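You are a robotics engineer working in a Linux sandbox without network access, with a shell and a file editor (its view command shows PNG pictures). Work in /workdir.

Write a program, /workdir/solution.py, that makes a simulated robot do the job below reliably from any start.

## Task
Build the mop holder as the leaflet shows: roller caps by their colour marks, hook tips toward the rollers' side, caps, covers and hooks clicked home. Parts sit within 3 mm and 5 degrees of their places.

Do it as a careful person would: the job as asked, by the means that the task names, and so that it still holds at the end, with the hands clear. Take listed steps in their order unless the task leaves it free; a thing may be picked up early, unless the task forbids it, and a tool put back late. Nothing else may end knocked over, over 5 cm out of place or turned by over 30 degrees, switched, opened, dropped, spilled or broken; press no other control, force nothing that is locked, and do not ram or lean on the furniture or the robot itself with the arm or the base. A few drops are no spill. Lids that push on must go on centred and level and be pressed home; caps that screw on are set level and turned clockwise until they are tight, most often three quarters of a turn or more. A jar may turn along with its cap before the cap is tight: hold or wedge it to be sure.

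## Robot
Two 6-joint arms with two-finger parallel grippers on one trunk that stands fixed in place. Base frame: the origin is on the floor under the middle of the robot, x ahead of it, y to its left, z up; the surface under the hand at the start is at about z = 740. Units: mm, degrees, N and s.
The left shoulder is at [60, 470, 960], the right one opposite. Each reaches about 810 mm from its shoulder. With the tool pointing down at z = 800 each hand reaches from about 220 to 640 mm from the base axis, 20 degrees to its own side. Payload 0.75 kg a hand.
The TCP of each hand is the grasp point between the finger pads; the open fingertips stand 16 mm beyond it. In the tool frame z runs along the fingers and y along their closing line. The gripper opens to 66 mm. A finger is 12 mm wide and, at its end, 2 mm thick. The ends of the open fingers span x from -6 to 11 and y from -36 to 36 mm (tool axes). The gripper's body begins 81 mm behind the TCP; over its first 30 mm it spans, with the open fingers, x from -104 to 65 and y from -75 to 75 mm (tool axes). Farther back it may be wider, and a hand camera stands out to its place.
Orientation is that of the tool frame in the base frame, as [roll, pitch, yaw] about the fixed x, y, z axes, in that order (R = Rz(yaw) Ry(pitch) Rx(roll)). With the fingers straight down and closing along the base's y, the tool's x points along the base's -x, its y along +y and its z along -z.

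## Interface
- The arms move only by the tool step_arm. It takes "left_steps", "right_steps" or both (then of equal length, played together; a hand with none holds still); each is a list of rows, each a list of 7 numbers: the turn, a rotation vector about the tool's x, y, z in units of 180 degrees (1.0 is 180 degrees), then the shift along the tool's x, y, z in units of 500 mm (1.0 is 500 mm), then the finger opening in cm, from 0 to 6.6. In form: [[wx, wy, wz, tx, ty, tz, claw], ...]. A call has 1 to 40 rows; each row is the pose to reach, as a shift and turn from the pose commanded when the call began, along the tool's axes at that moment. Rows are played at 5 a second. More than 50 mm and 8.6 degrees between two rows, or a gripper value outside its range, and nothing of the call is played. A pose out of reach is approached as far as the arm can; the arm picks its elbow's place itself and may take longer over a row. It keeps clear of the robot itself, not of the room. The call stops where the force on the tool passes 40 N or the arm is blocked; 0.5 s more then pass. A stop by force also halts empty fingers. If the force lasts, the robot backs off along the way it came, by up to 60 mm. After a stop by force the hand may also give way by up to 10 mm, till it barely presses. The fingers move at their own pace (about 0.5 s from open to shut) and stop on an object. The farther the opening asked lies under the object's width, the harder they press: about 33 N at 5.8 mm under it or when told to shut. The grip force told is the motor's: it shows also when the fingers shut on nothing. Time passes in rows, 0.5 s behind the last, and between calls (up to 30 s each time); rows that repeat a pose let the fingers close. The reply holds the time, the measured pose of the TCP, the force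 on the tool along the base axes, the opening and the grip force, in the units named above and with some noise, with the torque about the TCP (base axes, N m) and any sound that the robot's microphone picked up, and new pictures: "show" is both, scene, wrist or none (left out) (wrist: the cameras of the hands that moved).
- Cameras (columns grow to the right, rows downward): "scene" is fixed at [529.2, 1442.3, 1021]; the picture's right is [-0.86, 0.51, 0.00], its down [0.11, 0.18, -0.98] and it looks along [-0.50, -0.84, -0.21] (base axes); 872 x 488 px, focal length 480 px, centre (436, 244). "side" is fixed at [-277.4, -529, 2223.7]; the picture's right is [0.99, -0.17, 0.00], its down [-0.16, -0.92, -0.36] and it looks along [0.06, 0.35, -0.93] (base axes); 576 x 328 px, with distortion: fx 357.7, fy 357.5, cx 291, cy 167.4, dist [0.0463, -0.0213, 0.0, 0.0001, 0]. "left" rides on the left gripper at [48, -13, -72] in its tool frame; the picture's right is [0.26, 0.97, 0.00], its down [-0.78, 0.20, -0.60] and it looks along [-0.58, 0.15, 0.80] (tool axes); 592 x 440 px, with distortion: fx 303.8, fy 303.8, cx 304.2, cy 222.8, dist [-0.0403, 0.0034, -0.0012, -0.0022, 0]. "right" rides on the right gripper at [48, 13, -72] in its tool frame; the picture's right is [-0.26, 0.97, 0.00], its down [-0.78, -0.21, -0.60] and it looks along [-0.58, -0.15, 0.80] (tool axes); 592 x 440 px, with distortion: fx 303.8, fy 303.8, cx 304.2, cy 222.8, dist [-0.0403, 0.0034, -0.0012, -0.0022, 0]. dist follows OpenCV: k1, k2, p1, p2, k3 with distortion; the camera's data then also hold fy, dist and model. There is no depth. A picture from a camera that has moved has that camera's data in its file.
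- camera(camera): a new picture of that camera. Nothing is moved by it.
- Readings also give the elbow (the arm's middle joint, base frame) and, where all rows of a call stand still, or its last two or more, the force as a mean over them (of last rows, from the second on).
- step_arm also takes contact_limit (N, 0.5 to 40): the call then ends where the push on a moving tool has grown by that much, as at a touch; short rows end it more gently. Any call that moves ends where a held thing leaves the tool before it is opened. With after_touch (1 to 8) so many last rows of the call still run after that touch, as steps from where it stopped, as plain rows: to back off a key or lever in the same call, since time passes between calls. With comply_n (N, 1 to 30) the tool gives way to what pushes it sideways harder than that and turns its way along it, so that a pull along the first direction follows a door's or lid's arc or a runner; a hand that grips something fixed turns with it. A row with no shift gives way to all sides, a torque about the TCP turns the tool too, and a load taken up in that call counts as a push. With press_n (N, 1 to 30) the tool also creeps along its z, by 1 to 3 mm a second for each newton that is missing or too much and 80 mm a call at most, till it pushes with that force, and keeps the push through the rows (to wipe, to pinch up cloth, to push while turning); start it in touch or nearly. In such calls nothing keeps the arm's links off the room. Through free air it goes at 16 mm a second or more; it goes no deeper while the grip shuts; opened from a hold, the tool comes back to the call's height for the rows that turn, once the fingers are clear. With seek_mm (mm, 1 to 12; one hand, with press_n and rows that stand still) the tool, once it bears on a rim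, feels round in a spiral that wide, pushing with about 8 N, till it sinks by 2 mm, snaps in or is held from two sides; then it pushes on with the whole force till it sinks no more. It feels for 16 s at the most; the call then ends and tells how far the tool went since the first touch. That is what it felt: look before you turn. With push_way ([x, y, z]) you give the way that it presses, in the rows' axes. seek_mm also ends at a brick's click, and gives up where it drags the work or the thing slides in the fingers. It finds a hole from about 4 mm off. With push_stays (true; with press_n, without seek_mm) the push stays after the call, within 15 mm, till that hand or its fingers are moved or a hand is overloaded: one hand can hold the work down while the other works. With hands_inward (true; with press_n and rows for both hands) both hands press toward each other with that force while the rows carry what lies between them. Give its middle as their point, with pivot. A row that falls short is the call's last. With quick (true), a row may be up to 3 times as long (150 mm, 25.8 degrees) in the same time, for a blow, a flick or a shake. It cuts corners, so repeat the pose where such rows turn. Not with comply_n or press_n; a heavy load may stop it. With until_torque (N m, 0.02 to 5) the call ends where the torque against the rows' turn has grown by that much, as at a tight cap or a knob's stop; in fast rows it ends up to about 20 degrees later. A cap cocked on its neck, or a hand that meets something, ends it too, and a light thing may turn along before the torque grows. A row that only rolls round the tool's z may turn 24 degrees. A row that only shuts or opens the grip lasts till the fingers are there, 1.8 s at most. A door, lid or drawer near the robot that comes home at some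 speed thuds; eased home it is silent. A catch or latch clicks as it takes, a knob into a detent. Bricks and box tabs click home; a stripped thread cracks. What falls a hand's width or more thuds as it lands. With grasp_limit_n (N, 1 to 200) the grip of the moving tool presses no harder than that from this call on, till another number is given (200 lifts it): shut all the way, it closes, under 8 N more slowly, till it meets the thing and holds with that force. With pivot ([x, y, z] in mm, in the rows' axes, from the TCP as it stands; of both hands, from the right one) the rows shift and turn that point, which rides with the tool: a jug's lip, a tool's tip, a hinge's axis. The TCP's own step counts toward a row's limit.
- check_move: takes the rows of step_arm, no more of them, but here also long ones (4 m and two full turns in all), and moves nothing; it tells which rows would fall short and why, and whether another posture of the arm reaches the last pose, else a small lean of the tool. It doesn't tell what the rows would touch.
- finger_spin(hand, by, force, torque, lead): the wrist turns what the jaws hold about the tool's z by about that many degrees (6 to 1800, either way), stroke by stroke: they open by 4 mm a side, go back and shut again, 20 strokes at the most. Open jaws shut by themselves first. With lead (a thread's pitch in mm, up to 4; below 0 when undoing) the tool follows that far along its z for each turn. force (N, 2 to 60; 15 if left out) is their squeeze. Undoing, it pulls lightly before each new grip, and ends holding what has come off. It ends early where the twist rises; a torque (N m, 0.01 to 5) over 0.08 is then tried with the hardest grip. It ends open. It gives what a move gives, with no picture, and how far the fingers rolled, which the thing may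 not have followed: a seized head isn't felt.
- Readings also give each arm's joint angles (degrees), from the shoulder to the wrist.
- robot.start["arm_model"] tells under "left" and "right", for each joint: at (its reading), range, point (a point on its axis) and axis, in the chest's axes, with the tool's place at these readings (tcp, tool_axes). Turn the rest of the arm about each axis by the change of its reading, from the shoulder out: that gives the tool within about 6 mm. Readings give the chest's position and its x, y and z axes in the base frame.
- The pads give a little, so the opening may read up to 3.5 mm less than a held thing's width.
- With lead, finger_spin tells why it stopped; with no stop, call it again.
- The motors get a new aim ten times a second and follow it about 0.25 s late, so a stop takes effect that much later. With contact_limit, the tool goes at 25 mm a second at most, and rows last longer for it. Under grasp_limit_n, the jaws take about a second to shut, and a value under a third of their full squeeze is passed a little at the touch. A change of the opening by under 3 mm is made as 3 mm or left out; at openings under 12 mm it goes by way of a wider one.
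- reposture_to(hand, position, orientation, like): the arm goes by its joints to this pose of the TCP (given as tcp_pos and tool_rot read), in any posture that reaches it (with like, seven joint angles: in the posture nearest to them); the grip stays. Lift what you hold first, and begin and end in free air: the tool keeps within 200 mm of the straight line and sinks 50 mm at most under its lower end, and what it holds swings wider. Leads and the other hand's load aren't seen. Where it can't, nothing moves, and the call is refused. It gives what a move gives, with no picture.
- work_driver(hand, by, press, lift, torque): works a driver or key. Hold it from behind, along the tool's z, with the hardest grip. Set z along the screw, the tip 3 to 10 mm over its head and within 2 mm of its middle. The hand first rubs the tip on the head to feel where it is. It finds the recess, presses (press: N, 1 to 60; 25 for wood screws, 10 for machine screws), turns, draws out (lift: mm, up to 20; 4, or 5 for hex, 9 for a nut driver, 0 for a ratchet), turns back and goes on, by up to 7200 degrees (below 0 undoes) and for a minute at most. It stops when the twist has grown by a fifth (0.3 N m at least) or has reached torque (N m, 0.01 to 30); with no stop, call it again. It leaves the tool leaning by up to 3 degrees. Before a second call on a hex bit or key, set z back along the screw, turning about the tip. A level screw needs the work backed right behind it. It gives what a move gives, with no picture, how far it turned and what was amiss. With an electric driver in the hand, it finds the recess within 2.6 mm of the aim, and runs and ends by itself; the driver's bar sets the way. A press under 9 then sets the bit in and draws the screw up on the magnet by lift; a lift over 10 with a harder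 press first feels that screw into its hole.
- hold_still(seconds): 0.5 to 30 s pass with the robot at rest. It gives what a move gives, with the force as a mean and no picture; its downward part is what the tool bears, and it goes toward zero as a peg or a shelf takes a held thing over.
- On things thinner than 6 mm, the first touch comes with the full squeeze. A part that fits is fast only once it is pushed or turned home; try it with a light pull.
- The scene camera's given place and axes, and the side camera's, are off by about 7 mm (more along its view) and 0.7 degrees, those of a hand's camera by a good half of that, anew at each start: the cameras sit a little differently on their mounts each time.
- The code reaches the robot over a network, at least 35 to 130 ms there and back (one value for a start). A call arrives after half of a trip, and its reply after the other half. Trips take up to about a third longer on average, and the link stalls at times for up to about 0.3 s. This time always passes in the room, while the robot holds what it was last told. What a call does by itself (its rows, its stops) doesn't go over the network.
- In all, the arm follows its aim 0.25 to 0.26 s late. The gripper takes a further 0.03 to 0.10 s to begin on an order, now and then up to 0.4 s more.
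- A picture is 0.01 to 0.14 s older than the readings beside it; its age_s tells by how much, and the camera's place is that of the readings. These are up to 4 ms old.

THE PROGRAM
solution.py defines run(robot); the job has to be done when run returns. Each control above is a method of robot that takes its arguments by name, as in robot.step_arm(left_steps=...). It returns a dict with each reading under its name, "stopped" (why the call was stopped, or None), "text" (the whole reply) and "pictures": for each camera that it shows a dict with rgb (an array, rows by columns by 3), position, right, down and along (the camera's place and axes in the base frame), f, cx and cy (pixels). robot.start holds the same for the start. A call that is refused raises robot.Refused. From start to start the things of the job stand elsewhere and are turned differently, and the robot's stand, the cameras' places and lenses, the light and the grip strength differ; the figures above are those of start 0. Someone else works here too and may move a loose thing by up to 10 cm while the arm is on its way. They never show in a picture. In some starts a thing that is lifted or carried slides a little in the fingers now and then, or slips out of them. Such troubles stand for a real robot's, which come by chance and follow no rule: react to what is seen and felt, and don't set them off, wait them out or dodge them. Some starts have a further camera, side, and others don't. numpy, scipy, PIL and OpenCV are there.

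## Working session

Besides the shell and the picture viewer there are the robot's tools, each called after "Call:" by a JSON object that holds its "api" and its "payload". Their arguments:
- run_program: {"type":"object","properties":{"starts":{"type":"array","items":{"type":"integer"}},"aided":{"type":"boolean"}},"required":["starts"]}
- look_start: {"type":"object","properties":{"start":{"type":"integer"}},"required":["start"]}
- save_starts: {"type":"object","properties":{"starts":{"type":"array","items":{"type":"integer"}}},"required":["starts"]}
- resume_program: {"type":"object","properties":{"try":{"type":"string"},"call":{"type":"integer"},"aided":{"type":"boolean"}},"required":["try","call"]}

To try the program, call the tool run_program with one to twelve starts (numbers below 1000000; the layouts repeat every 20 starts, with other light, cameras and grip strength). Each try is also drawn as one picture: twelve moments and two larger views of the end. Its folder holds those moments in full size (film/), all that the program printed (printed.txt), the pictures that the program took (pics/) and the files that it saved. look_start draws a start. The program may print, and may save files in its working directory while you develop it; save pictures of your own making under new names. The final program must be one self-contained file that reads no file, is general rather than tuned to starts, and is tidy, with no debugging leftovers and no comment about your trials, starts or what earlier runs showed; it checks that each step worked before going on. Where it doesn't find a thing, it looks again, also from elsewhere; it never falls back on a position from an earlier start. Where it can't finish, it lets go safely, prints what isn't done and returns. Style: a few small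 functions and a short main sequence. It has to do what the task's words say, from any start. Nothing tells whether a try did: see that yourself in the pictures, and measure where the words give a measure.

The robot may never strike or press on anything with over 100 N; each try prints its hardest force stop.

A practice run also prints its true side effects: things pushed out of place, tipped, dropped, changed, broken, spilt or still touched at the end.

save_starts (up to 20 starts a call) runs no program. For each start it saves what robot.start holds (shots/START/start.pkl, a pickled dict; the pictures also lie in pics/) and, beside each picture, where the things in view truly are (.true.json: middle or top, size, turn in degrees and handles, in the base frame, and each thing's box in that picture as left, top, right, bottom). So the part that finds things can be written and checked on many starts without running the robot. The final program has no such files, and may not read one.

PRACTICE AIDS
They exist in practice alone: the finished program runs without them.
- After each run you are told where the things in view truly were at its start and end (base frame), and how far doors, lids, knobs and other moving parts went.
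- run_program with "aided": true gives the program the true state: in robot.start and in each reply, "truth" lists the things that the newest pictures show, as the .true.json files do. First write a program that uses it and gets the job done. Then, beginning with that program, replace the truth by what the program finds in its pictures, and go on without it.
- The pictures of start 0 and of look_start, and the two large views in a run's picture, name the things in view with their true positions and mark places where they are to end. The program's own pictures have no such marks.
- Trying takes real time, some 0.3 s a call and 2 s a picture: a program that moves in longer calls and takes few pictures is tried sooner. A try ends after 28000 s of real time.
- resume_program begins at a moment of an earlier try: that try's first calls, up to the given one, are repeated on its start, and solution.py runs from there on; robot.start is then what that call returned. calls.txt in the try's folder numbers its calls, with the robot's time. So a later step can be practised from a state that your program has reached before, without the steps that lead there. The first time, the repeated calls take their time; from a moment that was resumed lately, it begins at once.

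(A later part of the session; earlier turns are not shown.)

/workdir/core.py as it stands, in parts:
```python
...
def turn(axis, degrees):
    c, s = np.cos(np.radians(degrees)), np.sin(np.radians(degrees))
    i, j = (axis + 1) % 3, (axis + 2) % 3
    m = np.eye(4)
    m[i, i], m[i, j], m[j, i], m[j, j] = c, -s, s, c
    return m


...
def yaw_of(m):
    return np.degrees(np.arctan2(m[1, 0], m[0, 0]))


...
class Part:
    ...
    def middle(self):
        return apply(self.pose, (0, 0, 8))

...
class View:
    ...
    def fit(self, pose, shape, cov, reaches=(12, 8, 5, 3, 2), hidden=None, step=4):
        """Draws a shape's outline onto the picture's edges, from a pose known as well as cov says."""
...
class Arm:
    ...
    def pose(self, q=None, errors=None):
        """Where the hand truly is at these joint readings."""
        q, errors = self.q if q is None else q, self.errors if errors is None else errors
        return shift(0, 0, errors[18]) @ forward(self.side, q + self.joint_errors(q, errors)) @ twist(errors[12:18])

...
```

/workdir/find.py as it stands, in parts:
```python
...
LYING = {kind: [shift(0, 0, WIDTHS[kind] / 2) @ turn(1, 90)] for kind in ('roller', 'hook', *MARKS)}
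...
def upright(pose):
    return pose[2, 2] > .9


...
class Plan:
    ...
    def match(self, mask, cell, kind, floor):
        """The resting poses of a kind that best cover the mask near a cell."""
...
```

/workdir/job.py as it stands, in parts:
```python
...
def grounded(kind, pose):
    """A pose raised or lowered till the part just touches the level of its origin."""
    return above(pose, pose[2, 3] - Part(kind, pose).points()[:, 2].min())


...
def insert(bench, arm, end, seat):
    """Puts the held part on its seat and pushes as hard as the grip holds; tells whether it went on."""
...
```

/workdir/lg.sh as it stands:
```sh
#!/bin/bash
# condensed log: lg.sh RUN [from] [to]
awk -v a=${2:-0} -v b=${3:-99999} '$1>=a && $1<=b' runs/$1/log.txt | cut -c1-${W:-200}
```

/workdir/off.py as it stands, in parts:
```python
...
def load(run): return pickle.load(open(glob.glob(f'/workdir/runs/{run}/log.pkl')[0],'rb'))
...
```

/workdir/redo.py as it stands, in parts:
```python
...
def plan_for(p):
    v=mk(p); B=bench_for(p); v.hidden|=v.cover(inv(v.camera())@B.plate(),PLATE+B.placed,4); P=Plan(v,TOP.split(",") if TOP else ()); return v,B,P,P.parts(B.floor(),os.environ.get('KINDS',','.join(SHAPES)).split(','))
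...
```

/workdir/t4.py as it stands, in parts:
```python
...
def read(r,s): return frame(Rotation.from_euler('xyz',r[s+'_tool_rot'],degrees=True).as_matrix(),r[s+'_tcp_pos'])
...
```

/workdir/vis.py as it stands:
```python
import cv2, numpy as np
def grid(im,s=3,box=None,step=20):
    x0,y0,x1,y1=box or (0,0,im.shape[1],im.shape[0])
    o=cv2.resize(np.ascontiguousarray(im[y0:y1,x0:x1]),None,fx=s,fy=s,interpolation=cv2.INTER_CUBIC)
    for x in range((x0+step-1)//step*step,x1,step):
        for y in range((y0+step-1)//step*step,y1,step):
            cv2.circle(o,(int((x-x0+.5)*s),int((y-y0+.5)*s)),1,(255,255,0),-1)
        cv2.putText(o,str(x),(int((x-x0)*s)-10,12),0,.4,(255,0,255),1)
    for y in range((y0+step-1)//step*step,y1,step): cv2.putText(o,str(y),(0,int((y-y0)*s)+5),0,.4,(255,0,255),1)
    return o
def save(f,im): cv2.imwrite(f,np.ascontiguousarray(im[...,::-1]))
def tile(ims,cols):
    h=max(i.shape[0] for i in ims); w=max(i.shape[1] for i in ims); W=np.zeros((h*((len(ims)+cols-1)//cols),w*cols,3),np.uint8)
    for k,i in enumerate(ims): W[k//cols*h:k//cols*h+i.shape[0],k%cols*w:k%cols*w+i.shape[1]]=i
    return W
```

```bash
cd /workdir && sed -n 330,378p core.py; cat build.py; cat /tmp/lint.py | head -60
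```

```text
def inverse(side, m):
    wrist = m[:3, 3] - 199.8 * m[:3, 2] - SHOULDERS[side]
    upper, crank = np.hypot(59.5, 300), np.arctan2(59.5, 300)
    bend = np.arccos(np.clip((wrist @ wrist - upper ** 2 - 300 ** 2) / (600 * upper), -1, 1))
    lift = np.arctan2(norm(wrist[:2]), wrist[2]) - np.arctan2(300 * np.sin(bend), upper + 300 * np.cos(bend))
    q = np.degrees([np.arctan2(wrist[1], wrist[0]), lift - crank, bend + crank])
    w = (turn(2, q[0]) @ turn(1, q[1] + q[2]))[:3, :3].T @ m[:3, :3]
    return np.r_[q, np.degrees([np.arctan2(w[1, 2], w[0, 2]), np.arccos(np.clip(w[2, 2], -1, 1)),
                                np.arctan2(w[2, 1], -w[2, 0])])]


def hand_at(point, yaw, lean=0.0):
    """The hand's pose with the middle of its fingertips at a point; it leans toward the heading yaw."""
    return flat(*point, yaw) @ turn(1, 180 - lean) @ shift(*-TIP)


def heading_of(hand):
    return wrap(yaw_of(hand @ turn(2, 90)) - 90)


def lean_of(hand):
    return np.degrees(np.arctan2(-hand[2, 0], -hand[2, 2]))


def tip(hand):
    return apply(hand, TIP)


def above(pose, mm):
    return shift(0, 0, mm) @ pose


def jacobian(side, q):
    """The TCP's shift (mm) and turn (degrees) for a degree of each joint."""
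    m = forward(side, q)
    steps = np.array([untwist(inv(m) @ forward(side, q + .01 * unit)) / .01 for unit in np.eye(6)])
    return (steps.reshape(6, 2, 3) @ m[:3, :3].T).reshape(6, 6).T


def dead_band(q):
    """How far each joint rests beyond its command after a rising and after a falling move."""
    reach = 306 * np.sin(np.radians(q[1] + 11.2)) + 300 * np.sin(np.radians(q[1] + q[2]))
    return (np.array([-.15, reach / 1150, -.15, -.15, -.15, -.2]),
            np.array([.15, .63 + reach / 240, .55, .15, .25, .2]))


def between(a, b, step=20):
import sys,re
final=len(sys.argv)>1
out=[]
for f in ('core.py','find.py','job.py'):
    L=[l for l in open(f).read().split('\n') if not l.endswith('#X') and not (final and l.endswith('#D'))]
    out.append('\n'.join(L).strip('\n'))
open('solution.py','w').write('\n\n\n'.join(out)+'\n')
compile(open('solution.py').read(),'solution.py','exec')
import ast,re,collections
src=open('/workdir/solution.py').read(); t=ast.parse(src)
words=collections.Counter(re.findall(r'[A-Za-z_]\w*',src))
for n in ast.walk(t):
    names=[]
    if isinstance(n,(ast.FunctionDef,ast.ClassDef)): names=[n.name]
    if isinstance(n,ast.Name) and isinstance(n.ctx,ast.Store): names=[n.id]
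    if isinstance(n,ast.Attribute) and isinstance(n.ctx,ast.Store): names=[n.attr]
    if isinstance(n,ast.alias): names=[n.asname or n.name]
    for x in names:
        if words[x]<2 and x!='run': print('unused',x,n.lineno)
    if isinstance(n,ast.FunctionDef):
        loads={m.id for m in ast.walk(n) if isinstance(m,ast.Name) and isinstance(m.ctx,ast.Load)}
        for m in ast.walk(n):
            if isinstance(m,ast.Name) and isinstance(m.ctx,ast.Store) and m.id not in loads and m.id!='_': print('unused local',m.id,m.lineno)
        for a in n.args.args:
            if a.arg not in loads and a.arg!='self': print('unused arg',a.arg,n.lineno)
        if n.end_lineno-n.lineno>21: print('long',n.name,n.end_lineno-n.lineno+1)
import builtins
defined={n.name for n in ast.walk(t) if isinstance(n,(ast.FunctionDef,ast.ClassDef))}|{n.id for n in ast.walk(t) if isinstance(n,ast.Name) and isinstance(n.ctx,ast.Store)}|{n.arg for n in ast.walk(t) if isinstance(n,ast.arg)}|{(n.asname or n.name) for n in ast.walk(t) if isinstance(n,ast.alias)}|{n.name for n in ast.walk(t) if isinstance(n,ast.ExceptHandler)}|set(dir(builtins))
for n in ast.walk(t):
    if isinstance(n,ast.Name) and n.id not in defined: print('undefined',n.id,n.lineno)
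top={n.name for n in t.body if isinstance(n,(ast.FunctionDef,ast.ClassDef))}
for n in ast.walk(t):
    if isinstance(n,ast.Name) and isinstance(n.ctx,ast.Store) and n.id in top: print('shadows',n.id,n.lineno)
    if isinstance(n,ast.arg) and n.arg in top: print('shadows',n.arg,n.lineno)
for i,l in enumerate(src.split('\n'),1):
    if len(l)>120: print('wide',i,len(l))
print(src.count('\n'),'lines')
```

```bash
cd /workdir && grep -B3 -A1 "not there\|no move\|MISSED" runs/033_start594/log.txt | grep -v "lower\|push\| plate \|in hand" | cut -c1-190 | head -90; echo; for s in 615 636; do grep -B3 -A3 "no move\|MISSED" runs/033_start$s/log.txt | grep -v "lower\|push\| plate \|in hand" | cut -c1-190; echo ==; done
```

```text
  85 level [57.5 24. ] right cost 12.2 from [ 595.2 -342.8  744. ] to [403.7  37.1 752. ] FINAL lean 25.0 25.0 yaw 24.1 90.4
  87    sees le(596,-343)99/95 co(557,-406)95/86
  93    pick [4.8 1.5 2.2] 
  93    MISSED
  97    sees le(595,-343)99/95
--
 774    sees st(345,1)0/0?
 774 hook [ 57.5 -28. ] left cost 8.5 from [339.   0. 740.] to [452.9  43.  752. ] FINAL lean 20.0 20.0 yaw 0.0 -88.9
 778    sees st(346,-1)0/0?
 778    not there
 778 hook [ 57.5 -28. ] right cost 48.3 from [ 416.  -424.5  754.8] to [339.   47.  744.4]  lean -30.0 34.0 yaw 146.0 30.0
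--
 833    RESULT hook ok
 833 hook [172.5 -28. ] left cost 158.9 from [347.8   1.  750.4] to [430.  330.  754.5]  lean 10.0 10.0 yaw 5.8 5.8
 836    sees ho(360,2)60/87?
 836    not there
 836 hook [172.5 -28. ] left cost 24.3 from [361.    2.7 740.1] to [451.1 158.  752. ] FINAL lean 10.0 10.0 yaw -88.3 -89.2
 839    sees ho_(357,0)68/77?
 839    not there
 839 hook [172.5 -28. ] left cost 161.1 from [349.5   1.7 750.7] to [430.  330.  754.5]  lean -10.0 -10.0 yaw 174.4 -155.6
 842    sees ho(357,0)68/98
 842    not there
 842 hook [172.5 -28. ] left cost 23.3 from [357.2   0.8 740.2] to [451.1 158.  752. ] FINAL lean -5.0 -5.0 yaw 94.5 -89.2
 845    sees ho_(357,0)51/89?
 845    not there
 845 hook [172.5 -28. ] right cost 169.0 from [349.4  -0.6 751.5] to [ 430.  -342.   754.5]  lean -0.0 -0.0 yaw -175.1 154.9
 849    sees ho_(355,1)61/89? st(306,-20)0/0?
 849    not there
 849 hook [172.5 -28. ] left cost 174.5 from [347.8   1.3 750.6] to [430.  330.  757.1]  lean -10.0 -10.0 yaw 3.5 3.5
 853    sees st(357,0)0/0?
 853    not there
 853 no move for hook
 856    sees ho(357,0)69/81
 856 hook [172.5 -28. ] left cost 12.5 from [357.6   0.7 740.1] to [451.1 158.  752. ] FINAL lean 10.0 10.0 yaw -117.2 -89.2
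 858    sees ho_(356,0)57/86?
 858    not there
 858 hook [172.5 -28. ] left cost 184.6 from [348.3   1.1 750.5] to [430.  330.  754.5]  lean 10.0 10.0 yaw 178.2 -151.8
 861    sees ho_(356,0)72/88?
 861    not there
 861 hook [172.5 -28. ] left cost 162.0 from [348.5   1.  750.7] to [430.  330.  754.5]  lean 0.0 0.0 yaw -3.7 -3.7
 864    sees ho_(357,1)63/86?
 864    not there
 864 hook [172.5 -28. ] left cost 190.2 from [349.4   0.1 750.4] to [430.  330.  757.2]  lean 10.0 10.0 yaw 10.0 10.0
 866    sees ho_(358,1)62/80?
 866    not there
 866 hook [172.5 -28. ] left cost 207.4 from [350.7   1.4 750.2] to [430.  330.  754.5]  lean -10.0 -10.0 yaw 1.2 1.2

 256    RESULT roller ok
 256 no move for roller
 259    sees ro(361,300)67/83 re(443,332)99/96? st(334,318)0/0?
 259 roller [90. 12.] left cost 21.4 from [361.1 300.1 743.5] to [295.   0. 740.]  lean 5.0 5.0 yaw -30.0 -60.0
 261    sees ro(337,323)80/97 ro(361,300)77/88 bl(447,203)99/54? st(472,276)0/0?
--
 491 blue [25. 12.] left cost 34.9 from [445.7 199.4 742.7] to [295.   0. 740.]  lean 15.0 15.0 yaw -60.0 -60.0
 493    sees bl(446,199)99/97 gr(478,270)99/96 st(550,247)0/0?
 501    pick [ 1.2 -1.7  4.7] 
 501    MISSED
 505    sees bl(447,198)99/98 gr(478,269)99/97 gr(563,241)95/79
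 505 blue [25. 12.] left cost 22.9 from [447.5 198.7 742.6] to [295.   0. 740.]  lean 5.0 5.0 yaw -90.0 -60.0
 508    sees bl(447,198)99/97 gr(565,241)99/91? gr(478,269)97/59?
==
 374    RESULT roller ok
 374 no move for roller
 377    sees ro(283,-84)94/98
 377 roller [140.  12.] right cost 0.2 from [283.6 -84.2 739.8] to [ 400.  -222.8  752. ] FINAL lean -0.0 0.0 yaw 60.0 31.3
 380    sees ro(284,-84)94/98
==
```

```bash
cd /workdir && ./lg.sh 033_start594 755 780 | grep -v "push\| plate " | cut -c1-190; ./lg.sh 033_start594 866 900 | grep -v "lower\|push\| plate \|in hand" | cut -c1-190; python3 off.py 033_start594 z 760-778 836 839 842 845 849 856 858 861 866-872
```

```text
 755    sees ho_(409,-344)93/98 ho_(410,-420)91/81?
 759    pick [ 0.3 -0.5 -0.3] 
 760    excess 1.2
 763    in hand 128 0.90 0.89 0.27 0.22 0.45 0.37 0.41 [ 0.9 -0.  -0.3  0.  -0.   0. ] 
 765       lower [ 0.3 -0.3  8.5] 0.4 [-0.9, -3.1, 1.4]
 766       lower [-0.1 -0.6  3.5] 0.4 [-1.0, -2.2, 1.1]
 767       lower [ 0.4 -0.1  0.6] 0.0 [-1.1, -4.0, 2.0]
 768       lower [0.6 0.1 0.5] 1.2 [-1.0, -1.3, 7.7]
 769       lower [0.6 0.2 0.5] 2.5 [-1.2, -1.8, 8.4]
 770       lower [0.6 0.3 0.5] 3.8 [-1.0, -1.1, 10.5]
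 770    down 0.5
 774    sees st(345,1)0/0?
 774 hook [ 57.5 -28. ] left cost 8.5 from [339.   0. 740.] to [452.9  43.  752. ] FINAL lean 20.0 20.0 yaw 0.0 -88.9
 778    sees st(346,-1)0/0?
 778    not there
 778 hook [ 57.5 -28. ] right cost 48.3 from [ 416.  -424.5  754.8] to [339.   47.  744.4]  lean -30.0 34.0 yaw 146.0 30.0
 866    sees ho_(358,1)62/80?
 866    not there
 866 hook [172.5 -28. ] left cost 207.4 from [350.7   1.4 750.2] to [430.  330.  754.5]  lean -10.0 -10.0 yaw 1.2 1.2
 869    sees ho_(356,1)55/78?
 873    pick [-0.4 -0.4 -0.2] 
 874    excess 1.4
 885    down -0.3
 889    sees ho_(440,329)96/96
 889 hook [172.5 -28. ] left cost 43.2 from [432.9 329.1 754.9] to [430.  330.  747.1]  lean -29.9 42.0 yaw 2.9 60.0
 892    sees ho_(440,328)92/97
 897    pick [1.2 1.  0.5] 
 898    excess 1.4
```

View /workdir/v/a.png

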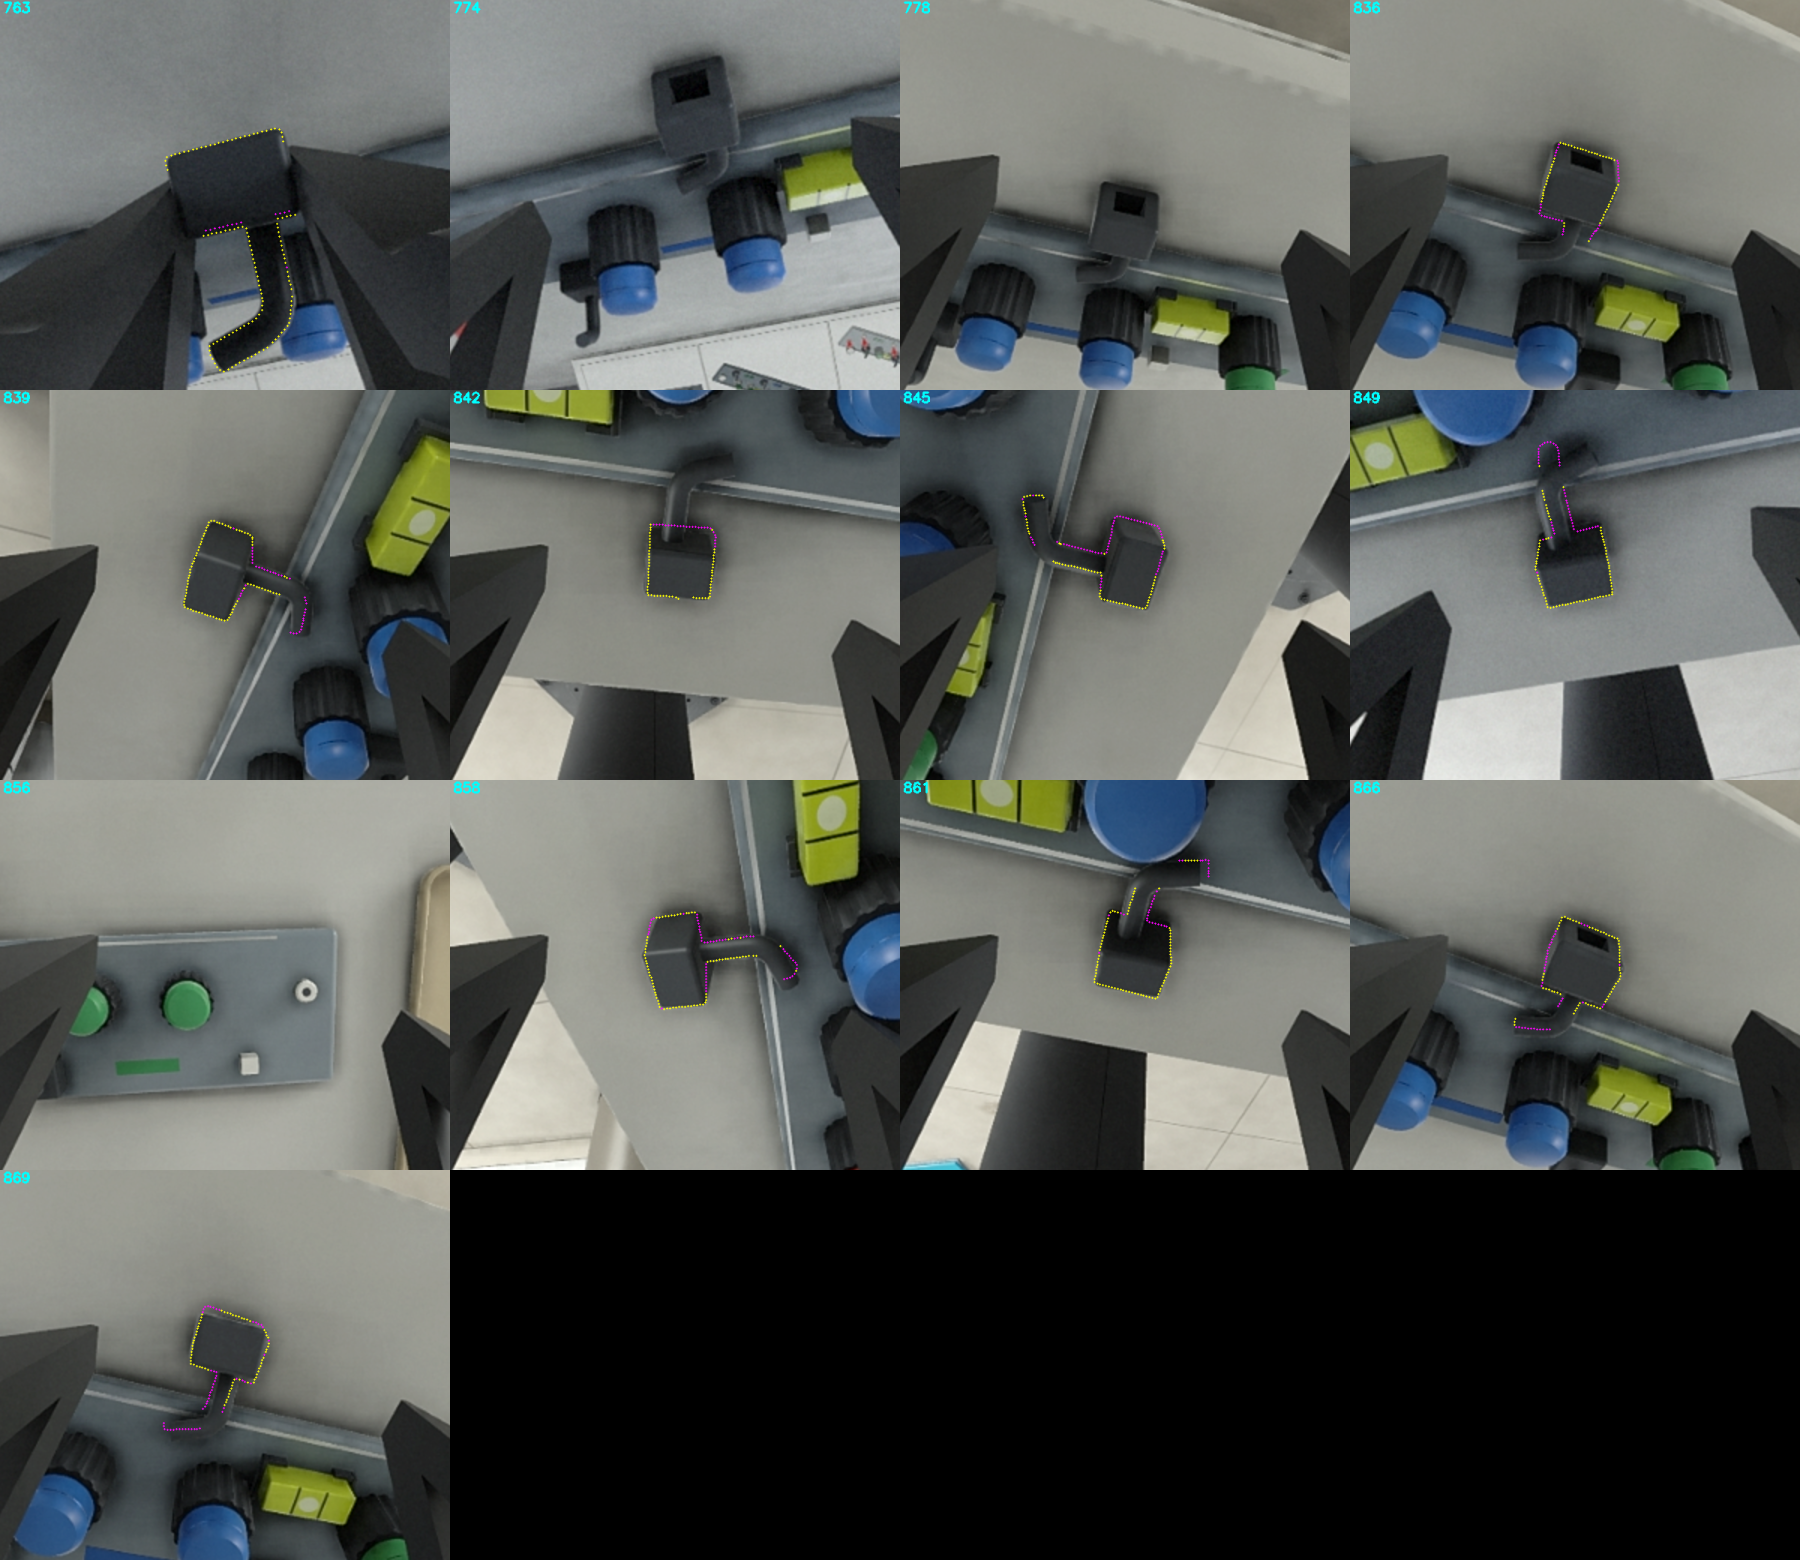

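```bash
cd /workdir && python3 - <<'E'
import glob,re
n=0;bad=[]
for f in sorted(glob.glob('runs/03[0-3]_*/log.txt')):
    L=open(f).read().split('\n')
    for i,l in enumerate(L):
        m=re.match(r'\s*(\d+) hook .* cost ([\d.]+) from \[(.*?)\] to \[(.*?)\]\s+lean (\S+) (\S+)',l)
        if not m: continue
        a=[float(x) for x in m.group(3).split()]; b=[float(x) for x in m.group(4).split()]
        if a[2]>749 and b[2]<749.6:
            for j in range(i+1,len(L)):
                if re.match(r'\s*\d+ (hook|cover) ',L[j]) or 'no move' in L[j]: break
            seg=L[i:j]
            if any(' down ' in s for s in seg):
                n+=1
                sees=[s for s in seg if 'sees' in s][-1]
                ok=any(abs(int(x)-b[0])<25 and abs(int(y)-b[1])<25 for x,y in re.findall(r'ho\((-?\d+),(-?\d+)\)',sees))
                if not ok: bad.append((f[5:17],m.group(1),m.group(5),m.group(6),b,sees.strip(),L[j].strip()[:110]))
print(n,len(bad))
for b in bad: print(*b)
E
```

```text
126 3
032_start314 655 42.0 -30.0 [430.0, -342.0, 747.1] 683    sees ho_(411,-420)92/97 ho_(434,-341)82/96 ho_(397,-355)88/91 co(520,-360)95/69? 683 hook [-57.5 -28. ] right cost 40.7 from [ 392.8 -349.1  755. ] to [ 460.  -389.   747.1]  lean 42.0 -30.0 
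033_start420 794 -22.0 42.0 [468.0, -292.0, 744.4] 816    sees ho_(469,-270)96/91 816 hook [172.5 -28. ] right cost 44.7 from [ 470.6 -277.9  751.8] to [ 468.  -292.   744.4]  lean 33.9 -30.0 
033_start594 753 -30.0 34.0 [339.0, 0.0, 744.4] 774    sees st(345,1)0/0? 774 hook [ 57.5 -28. ] left cost 8.5 from [339.   0. 740.] to [452.9  43.  752. ] FINAL lean 20.0 20.0 yaw 0.0
```

```bash
cd /workdir && cat redo.py; cat dbg.py | head -70; nproc
```

```text
"""re-run detection offline: python3 redo.py RUN key..."""
import sys
from off import *
from job import *
import os; TOP=os.environ.get("TOP")
def bench_for(p):
    B=Bench.__new__(Bench); B.trays,P,B.placed=p['floor']; B.state=np.array([P[0,3],P[1,3],yaw_of(P)]); B.loose=[]; B.fallen=set(TOP.split(',') if TOP else ()); return B
def plan_for(p):
    v=mk(p); B=bench_for(p); v.hidden|=v.cover(inv(v.camera())@B.plate(),PLATE+B.placed,4); P=Plan(v,TOP.split(",") if TOP else ()); return v,B,P,P.parts(B.floor(),os.environ.get('KINDS',','.join(SHAPES)).split(','))
if __name__=='__main__':
    ims=[]
    for a in sys.argv[1:]:
        if 'start' in a: S=dict(load(a)[1]); continue
        p=S[int(a)]; v,B,P,F=plan_for(p)
        print(a,' '.join('%s%s(%d,%d)%d/%d%s'%(q.kind[:2],'' if upright(q.pose) else '_',*q.middle()[:2],99*q.fit.share,99*q.fill,'' if q in F else '?') for q in F+[q for q in P.tried if q not in F and q.fit.share+q.fill>1.1]),len(P.tried))
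        p['fits']=[(q.fit.dbg[0],q.fit.dbg[4]) for q in F if hasattr(q.fit,'dbg')]; ims.append(shown(p))
        c=v.ground(np.array([296.,130]),750)[:2]-CORNER; m=np.zeros(CELLS+(3,),np.uint8); m[P.seen]=60
        for k,col in dict(slate=(200,0,200),chrome=(255,255,255),red=(255,0,0),green=(0,255,0),blue=(0,0,255),lime=(255,255,0)).items(): m[P.masks[k]&P.seen]=col
        ims.append(cv2.resize(cv2.getRectSubPix(m,(296,220),(c[1],c[0])),None,fx=2,fy=2,interpolation=cv2.INTER_NEAREST))
    o=tile(ims,4 if len(ims)>2 else 2); k=min(1,1800/o.shape[1]); save('v/a.png',cv2.resize(o,None,fx=k,fy=k,interpolation=cv2.INTER_AREA))
import pickle, time, numpy as np, cv2
from vis import *
np.set_printoptions(precision=1,suppress=True,linewidth=190)
class D: robot=None; shots=[]; ims={}; lines=[]; views=[]
class Rec:
    """wraps the robot and counts calls"""
    def __init__(s,robot): s.r=robot; s.start=robot.start; s.Refused=robot.Refused; s.n=0; s.log=[]; s.pics=0; D.robot=s
    def __getattr__(s,n):
        def f(**kw):
            r=getattr(s.r,n)(**kw); s.n+=1; s.pics+=n=='camera'; s.last=r
            if 'truth' in r and r['truth']: s.truth=r['truth']
            s.log.append((n,kw,{k:v for k,v in r.items() if k not in('pictures','truth')})); return r
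        return f
def say(*a):
    a=['%.1f'%x if isinstance(x,(float,np.floating)) else x for x in a]
    line='%4d '%(D.robot.n if D.robot else 0)+' '.join(map(str,a))
    if D.robot:
        with open('log.txt','a') as f: f.write(line+'\n')
def drawfit(v,fit,s=2,box=None,o=None):
    if o is None: o=cv2.resize(v.rgb,None,fx=s,fy=s,interpolation=cv2.INTER_CUBIC)
    if hasattr(fit,'dbg'):
        for p,g in zip(fit.dbg[0],fit.dbg[4]): cv2.circle(o,tuple(np.round((p+.5)*s-.5).astype(int)),0 if s==1 else 1,(255,255,0) if g else (255,0,255),-1)
    if box: o=o[box[1]*s:box[3]*s,box[0]*s:box[2]*s]
    return o
def pack(v):
    return dict(rgb=v.rgb,f=v.f,cx=v.centre[0],cy=v.centre[1],dist=v.dist,q=v.q,side=v.arm.side,opening=v.opening,mount=v.arm.mount.copy(),cam=v.camera(),cast=v.arm.cast,errors=v.arm.errors.copy())
def note(v,*fits,**extra):
    """remember a view with the fits drawn on it"""
    if not D.robot: return
    if not hasattr(v,'key'):
        v.key=D.robot.n; p=pack(v); p['rgb']=cv2.imencode('.png',v.rgb)[1]; p['fits']=[]; v.pk=p; D.shots.append((v.key,p))
    v.pk['fits']+=[(f.dbg[0].astype(np.float32),f.dbg[4]) for f in fits if hasattr(f,'dbg')]; v.pk.update(extra); v.pk['cam']=v.camera()
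def dump():
    pickle.dump((D.robot.log,D.shots,None),open('log.pkl','wb'))
2
```

```bash
cd /workdir && cat > /tmp/prop.py <<'E'
import sys,os; sys.path.insert(0,'/workdir'); os.environ['KINDS']='hook'
from redo import *
import find
BASE=list(find.LYING['hook'])
def propped(angle): return [grounded('hook',turn(1,-angle)@r) for r in BASE]
def desc(F): return ' '.join('%s%s(%d,%d)t%d r%d y%d %d/%d'%(q.kind[:2],'' if upright(q.pose) else '_',*q.middle()[:2],np.degrees(np.arcsin(q.pose[2,2])),np.degrees(np.arctan2(q.pose[2,1],-q.pose[2,0])) if not upright(q.pose) else 0,yaw_of(q.pose) if upright(q.pose) else np.degrees(np.arctan2(q.pose[1,2],q.pose[0,2])),99*q.fit.share,99*q.fill) for q in F if q.kind!='stray')
if __name__=='__main__':
    S=dict(load('033_start594')[1])
    for k in (774,778,836,839,842,845,849,853,856,858,861,864,866,869):
        print(k)
        for extra in ([],propped(10),propped(15)):
            find.LYING['hook']=BASE+extra
            print('     ',desc(plan_for(S[k])[3]))
E
python3 /tmp/prop.py
```

```text
774
      
      
      
778
      
      
      
836
      ho(360,2)t89 r0 y91 60/87
      ho(360,2)t89 r0 y91 60/87
      ho(360,2)t89 r0 y91 60/87
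839
      ho_(357,0)t0 r179 y-5 68/77
      ho_(357,0)t0 r179 y-5 68/77
      ho_(357,0)t0 r179 y-5 68/77
842
      ho(357,0)t89 r0 y-85 68/98
      
      ho(357,0)t89 r0 y-85 68/98
845
      ho_(357,0)t0 r179 y4 51/89
      
      
849
      ho_(355,1)t0 r-89 y3 61/89
      ho_(362,0)t10 r-179 y0 51/86
      ho_(363,0)t14 r-179 y-1 52/84
853
      
      
      
856
      ho(357,0)t89 r0 y62 69/81
      ho_(357,5)t9 r-89 y2 77/73
      ho(357,0)t89 r0 y62 69/81
858
      ho_(356,0)t0 r90 y-1 57/86
      ho_(359,8)t9 r179 y-2 55/77
      ho_(360,8)t14 r89 y4 57/78
861
      ho_(356,0)t0 r-179 y-3 72/88
      ho_(356,0)t0 r-179 y-3 72/88
      ho_(356,0)t0 r-179 y-3 72/88
864
      ho_(357,1)t0 r-89 y10 63/86
      ho_(357,1)t0 r-89 y10 63/86
      ho_(357,1)t0 r-89 y10 63/86
866
      ho_(358,1)t0 r-179 y1 62/80
      ho_(358,1)t0 r-179 y1 62/80
      ho_(358,1)t0 r-179 y1 62/80
869
      ho_(356,1)t0 r-179 y-2 55/78
      ho_(356,1)t0 r-179 y-2 55/78
      ho_(356,1)t0 r-179 y-2 55/78
```

```bash
cd /workdir && python3 - <<'E'
import glob,re,collections
C=collections.Counter()
for f in sorted(glob.glob('runs/03[0-3]_*/log.txt')):
    L=open(f).read().split('\n')
    for i,l in enumerate(L):
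        m=re.match(r'\s*(\d+) hook .* cost ([\d.]+) from \[(.*?)\] to \[(.*?)\]\s+lean (\S+) (\S+)',l)
        if not m: continue
        a=[float(x) for x in m.group(3).split()]; b=[float(x) for x in m.group(4).split()]
        if a[2]>749 and b[2]<749.6:
            for j in range(i+1,len(L)):
                if re.match(r'\s*\d+ (hook|cover) ',L[j]) or 'no move' in L[j]: break
            seg=L[i:j]
            if any(' down ' in s for s in seg):
                C[(round(float(m.group(5))),round(float(m.group(6))),b[2])]+=1
for k in sorted(C): print(k,C[k])
E
python3 off.py 033_start420 z 794-816; cp v/a.png v/b.png; python3 off.py 032_start314 z 655-683; python3 -c "
import cv2,numpy as np
a,b=cv2.imread('v/a.png'),cv2.imread('v/b.png'); w=max(a.shape[1],b.shape[1])
o=np.vstack([np.pad(x,((0,0),(0,w-x.shape[1]),(0,0))) for x in (a,b)]); cv2.imwrite('v/a.png',cv2.resize(o,None,fx=.6,fy=.6,interpolation=cv2.INTER_AREA))"
```

```text
(-30, 34, 744.4) 33
(-30, 42, 743.1) 23
(-30, 42, 747.1) 27
(-22, 42, 744.4) 8
(-22, 42, 748.4) 2
(34, -30, 744.4) 3
(34, -30, 748.4) 1
(42, -30, 743.1) 3
(42, -30, 747.1) 17
(42, -22, 744.4) 9
```

View /workdir/v/a.png

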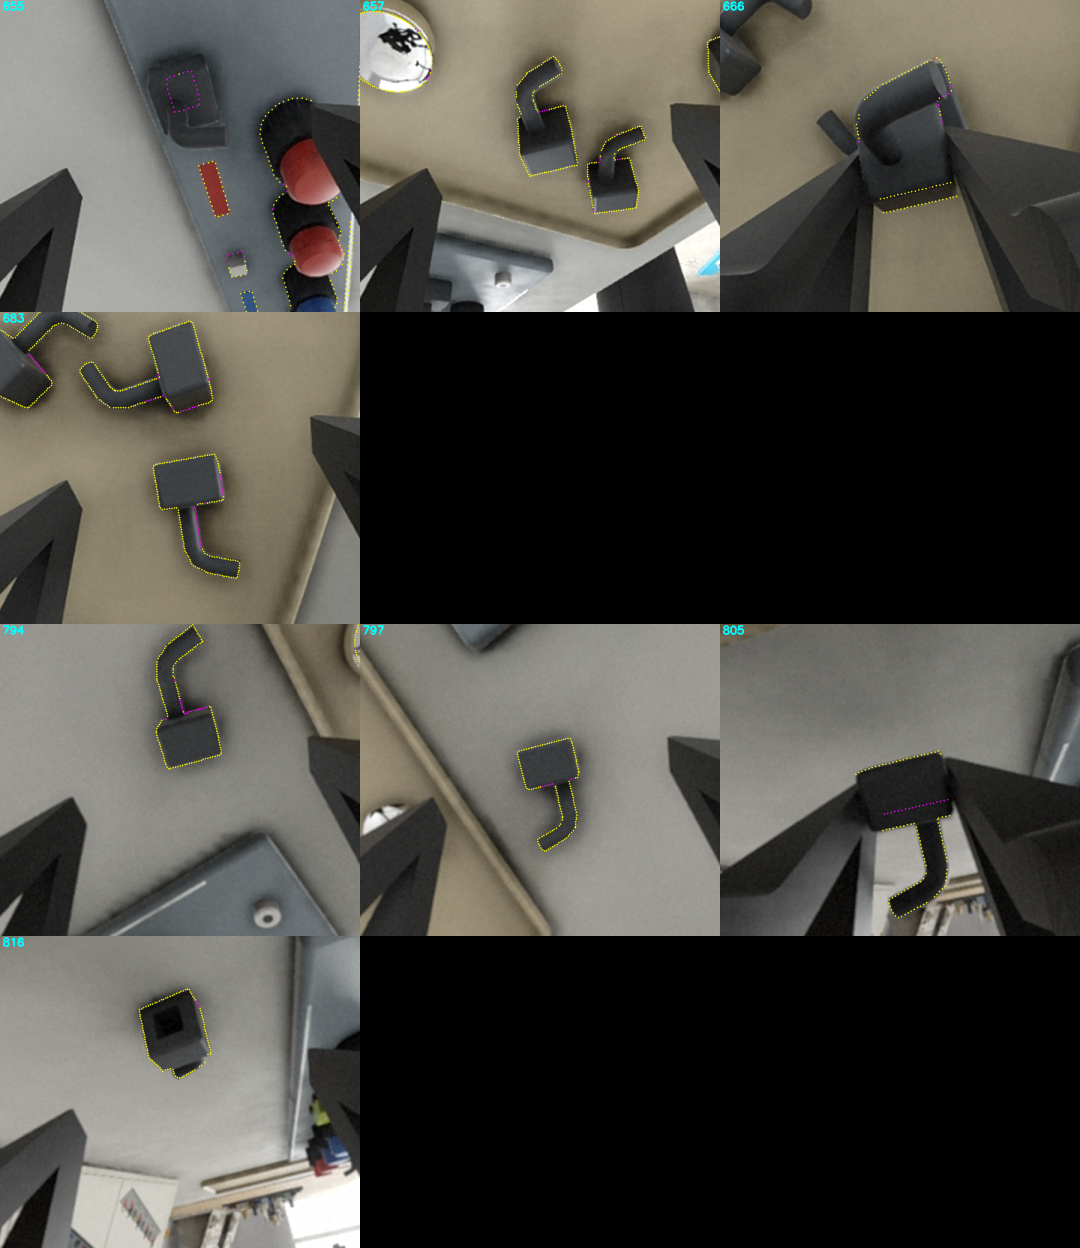

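```bash
cd /workdir && for f in core find job; do cp $f.py bak/${f}_034.py; done; python3 build.py final && python3 /tmp/lint.py; grep -n "dbg\|say(\|note(view\|open(\|#D\|#X\|sys\b" solution.py; grep -n "#" solution.py | grep -v -- "-----"; cp solution.py bak/solution_final_034.py; cd /tmp && python3 -c "
import importlib.util as u; s=u.spec_from_file_location('s','/workdir/solution.py'); m=u.module_from_spec(s); s.loader.exec_module(m); print(m.run)"
```

```text
1385 lines
75:# A shape is a list of convex solids, each a look and its corner points.
80:TOPS = dict(dome=LOOKS['white'], lid=LOOKS['slate'])  # these also show against the solid that they top
541:        for side in np.s_[:, :100], np.s_[:, -100:]:  # the gripper's body fills the lower corners
590:        self.state = np.r_[np.zeros(2 * len(Arm.ERRORS)), 480, 0, -90]  # the first look goes straight ahead
776:STAND_X = 178  # the front of the robot's stand
777:CLEAR = 806  # a height over the tallest part
938:        if part.kind == 'hook' and upright(part.pose):  # it shows best from aslant, its tip along the closing line
1038:        elif kind != 'hook' or miss[2] > 11:  # better tried from another side
<function run at 0x7fce281084a0>
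```

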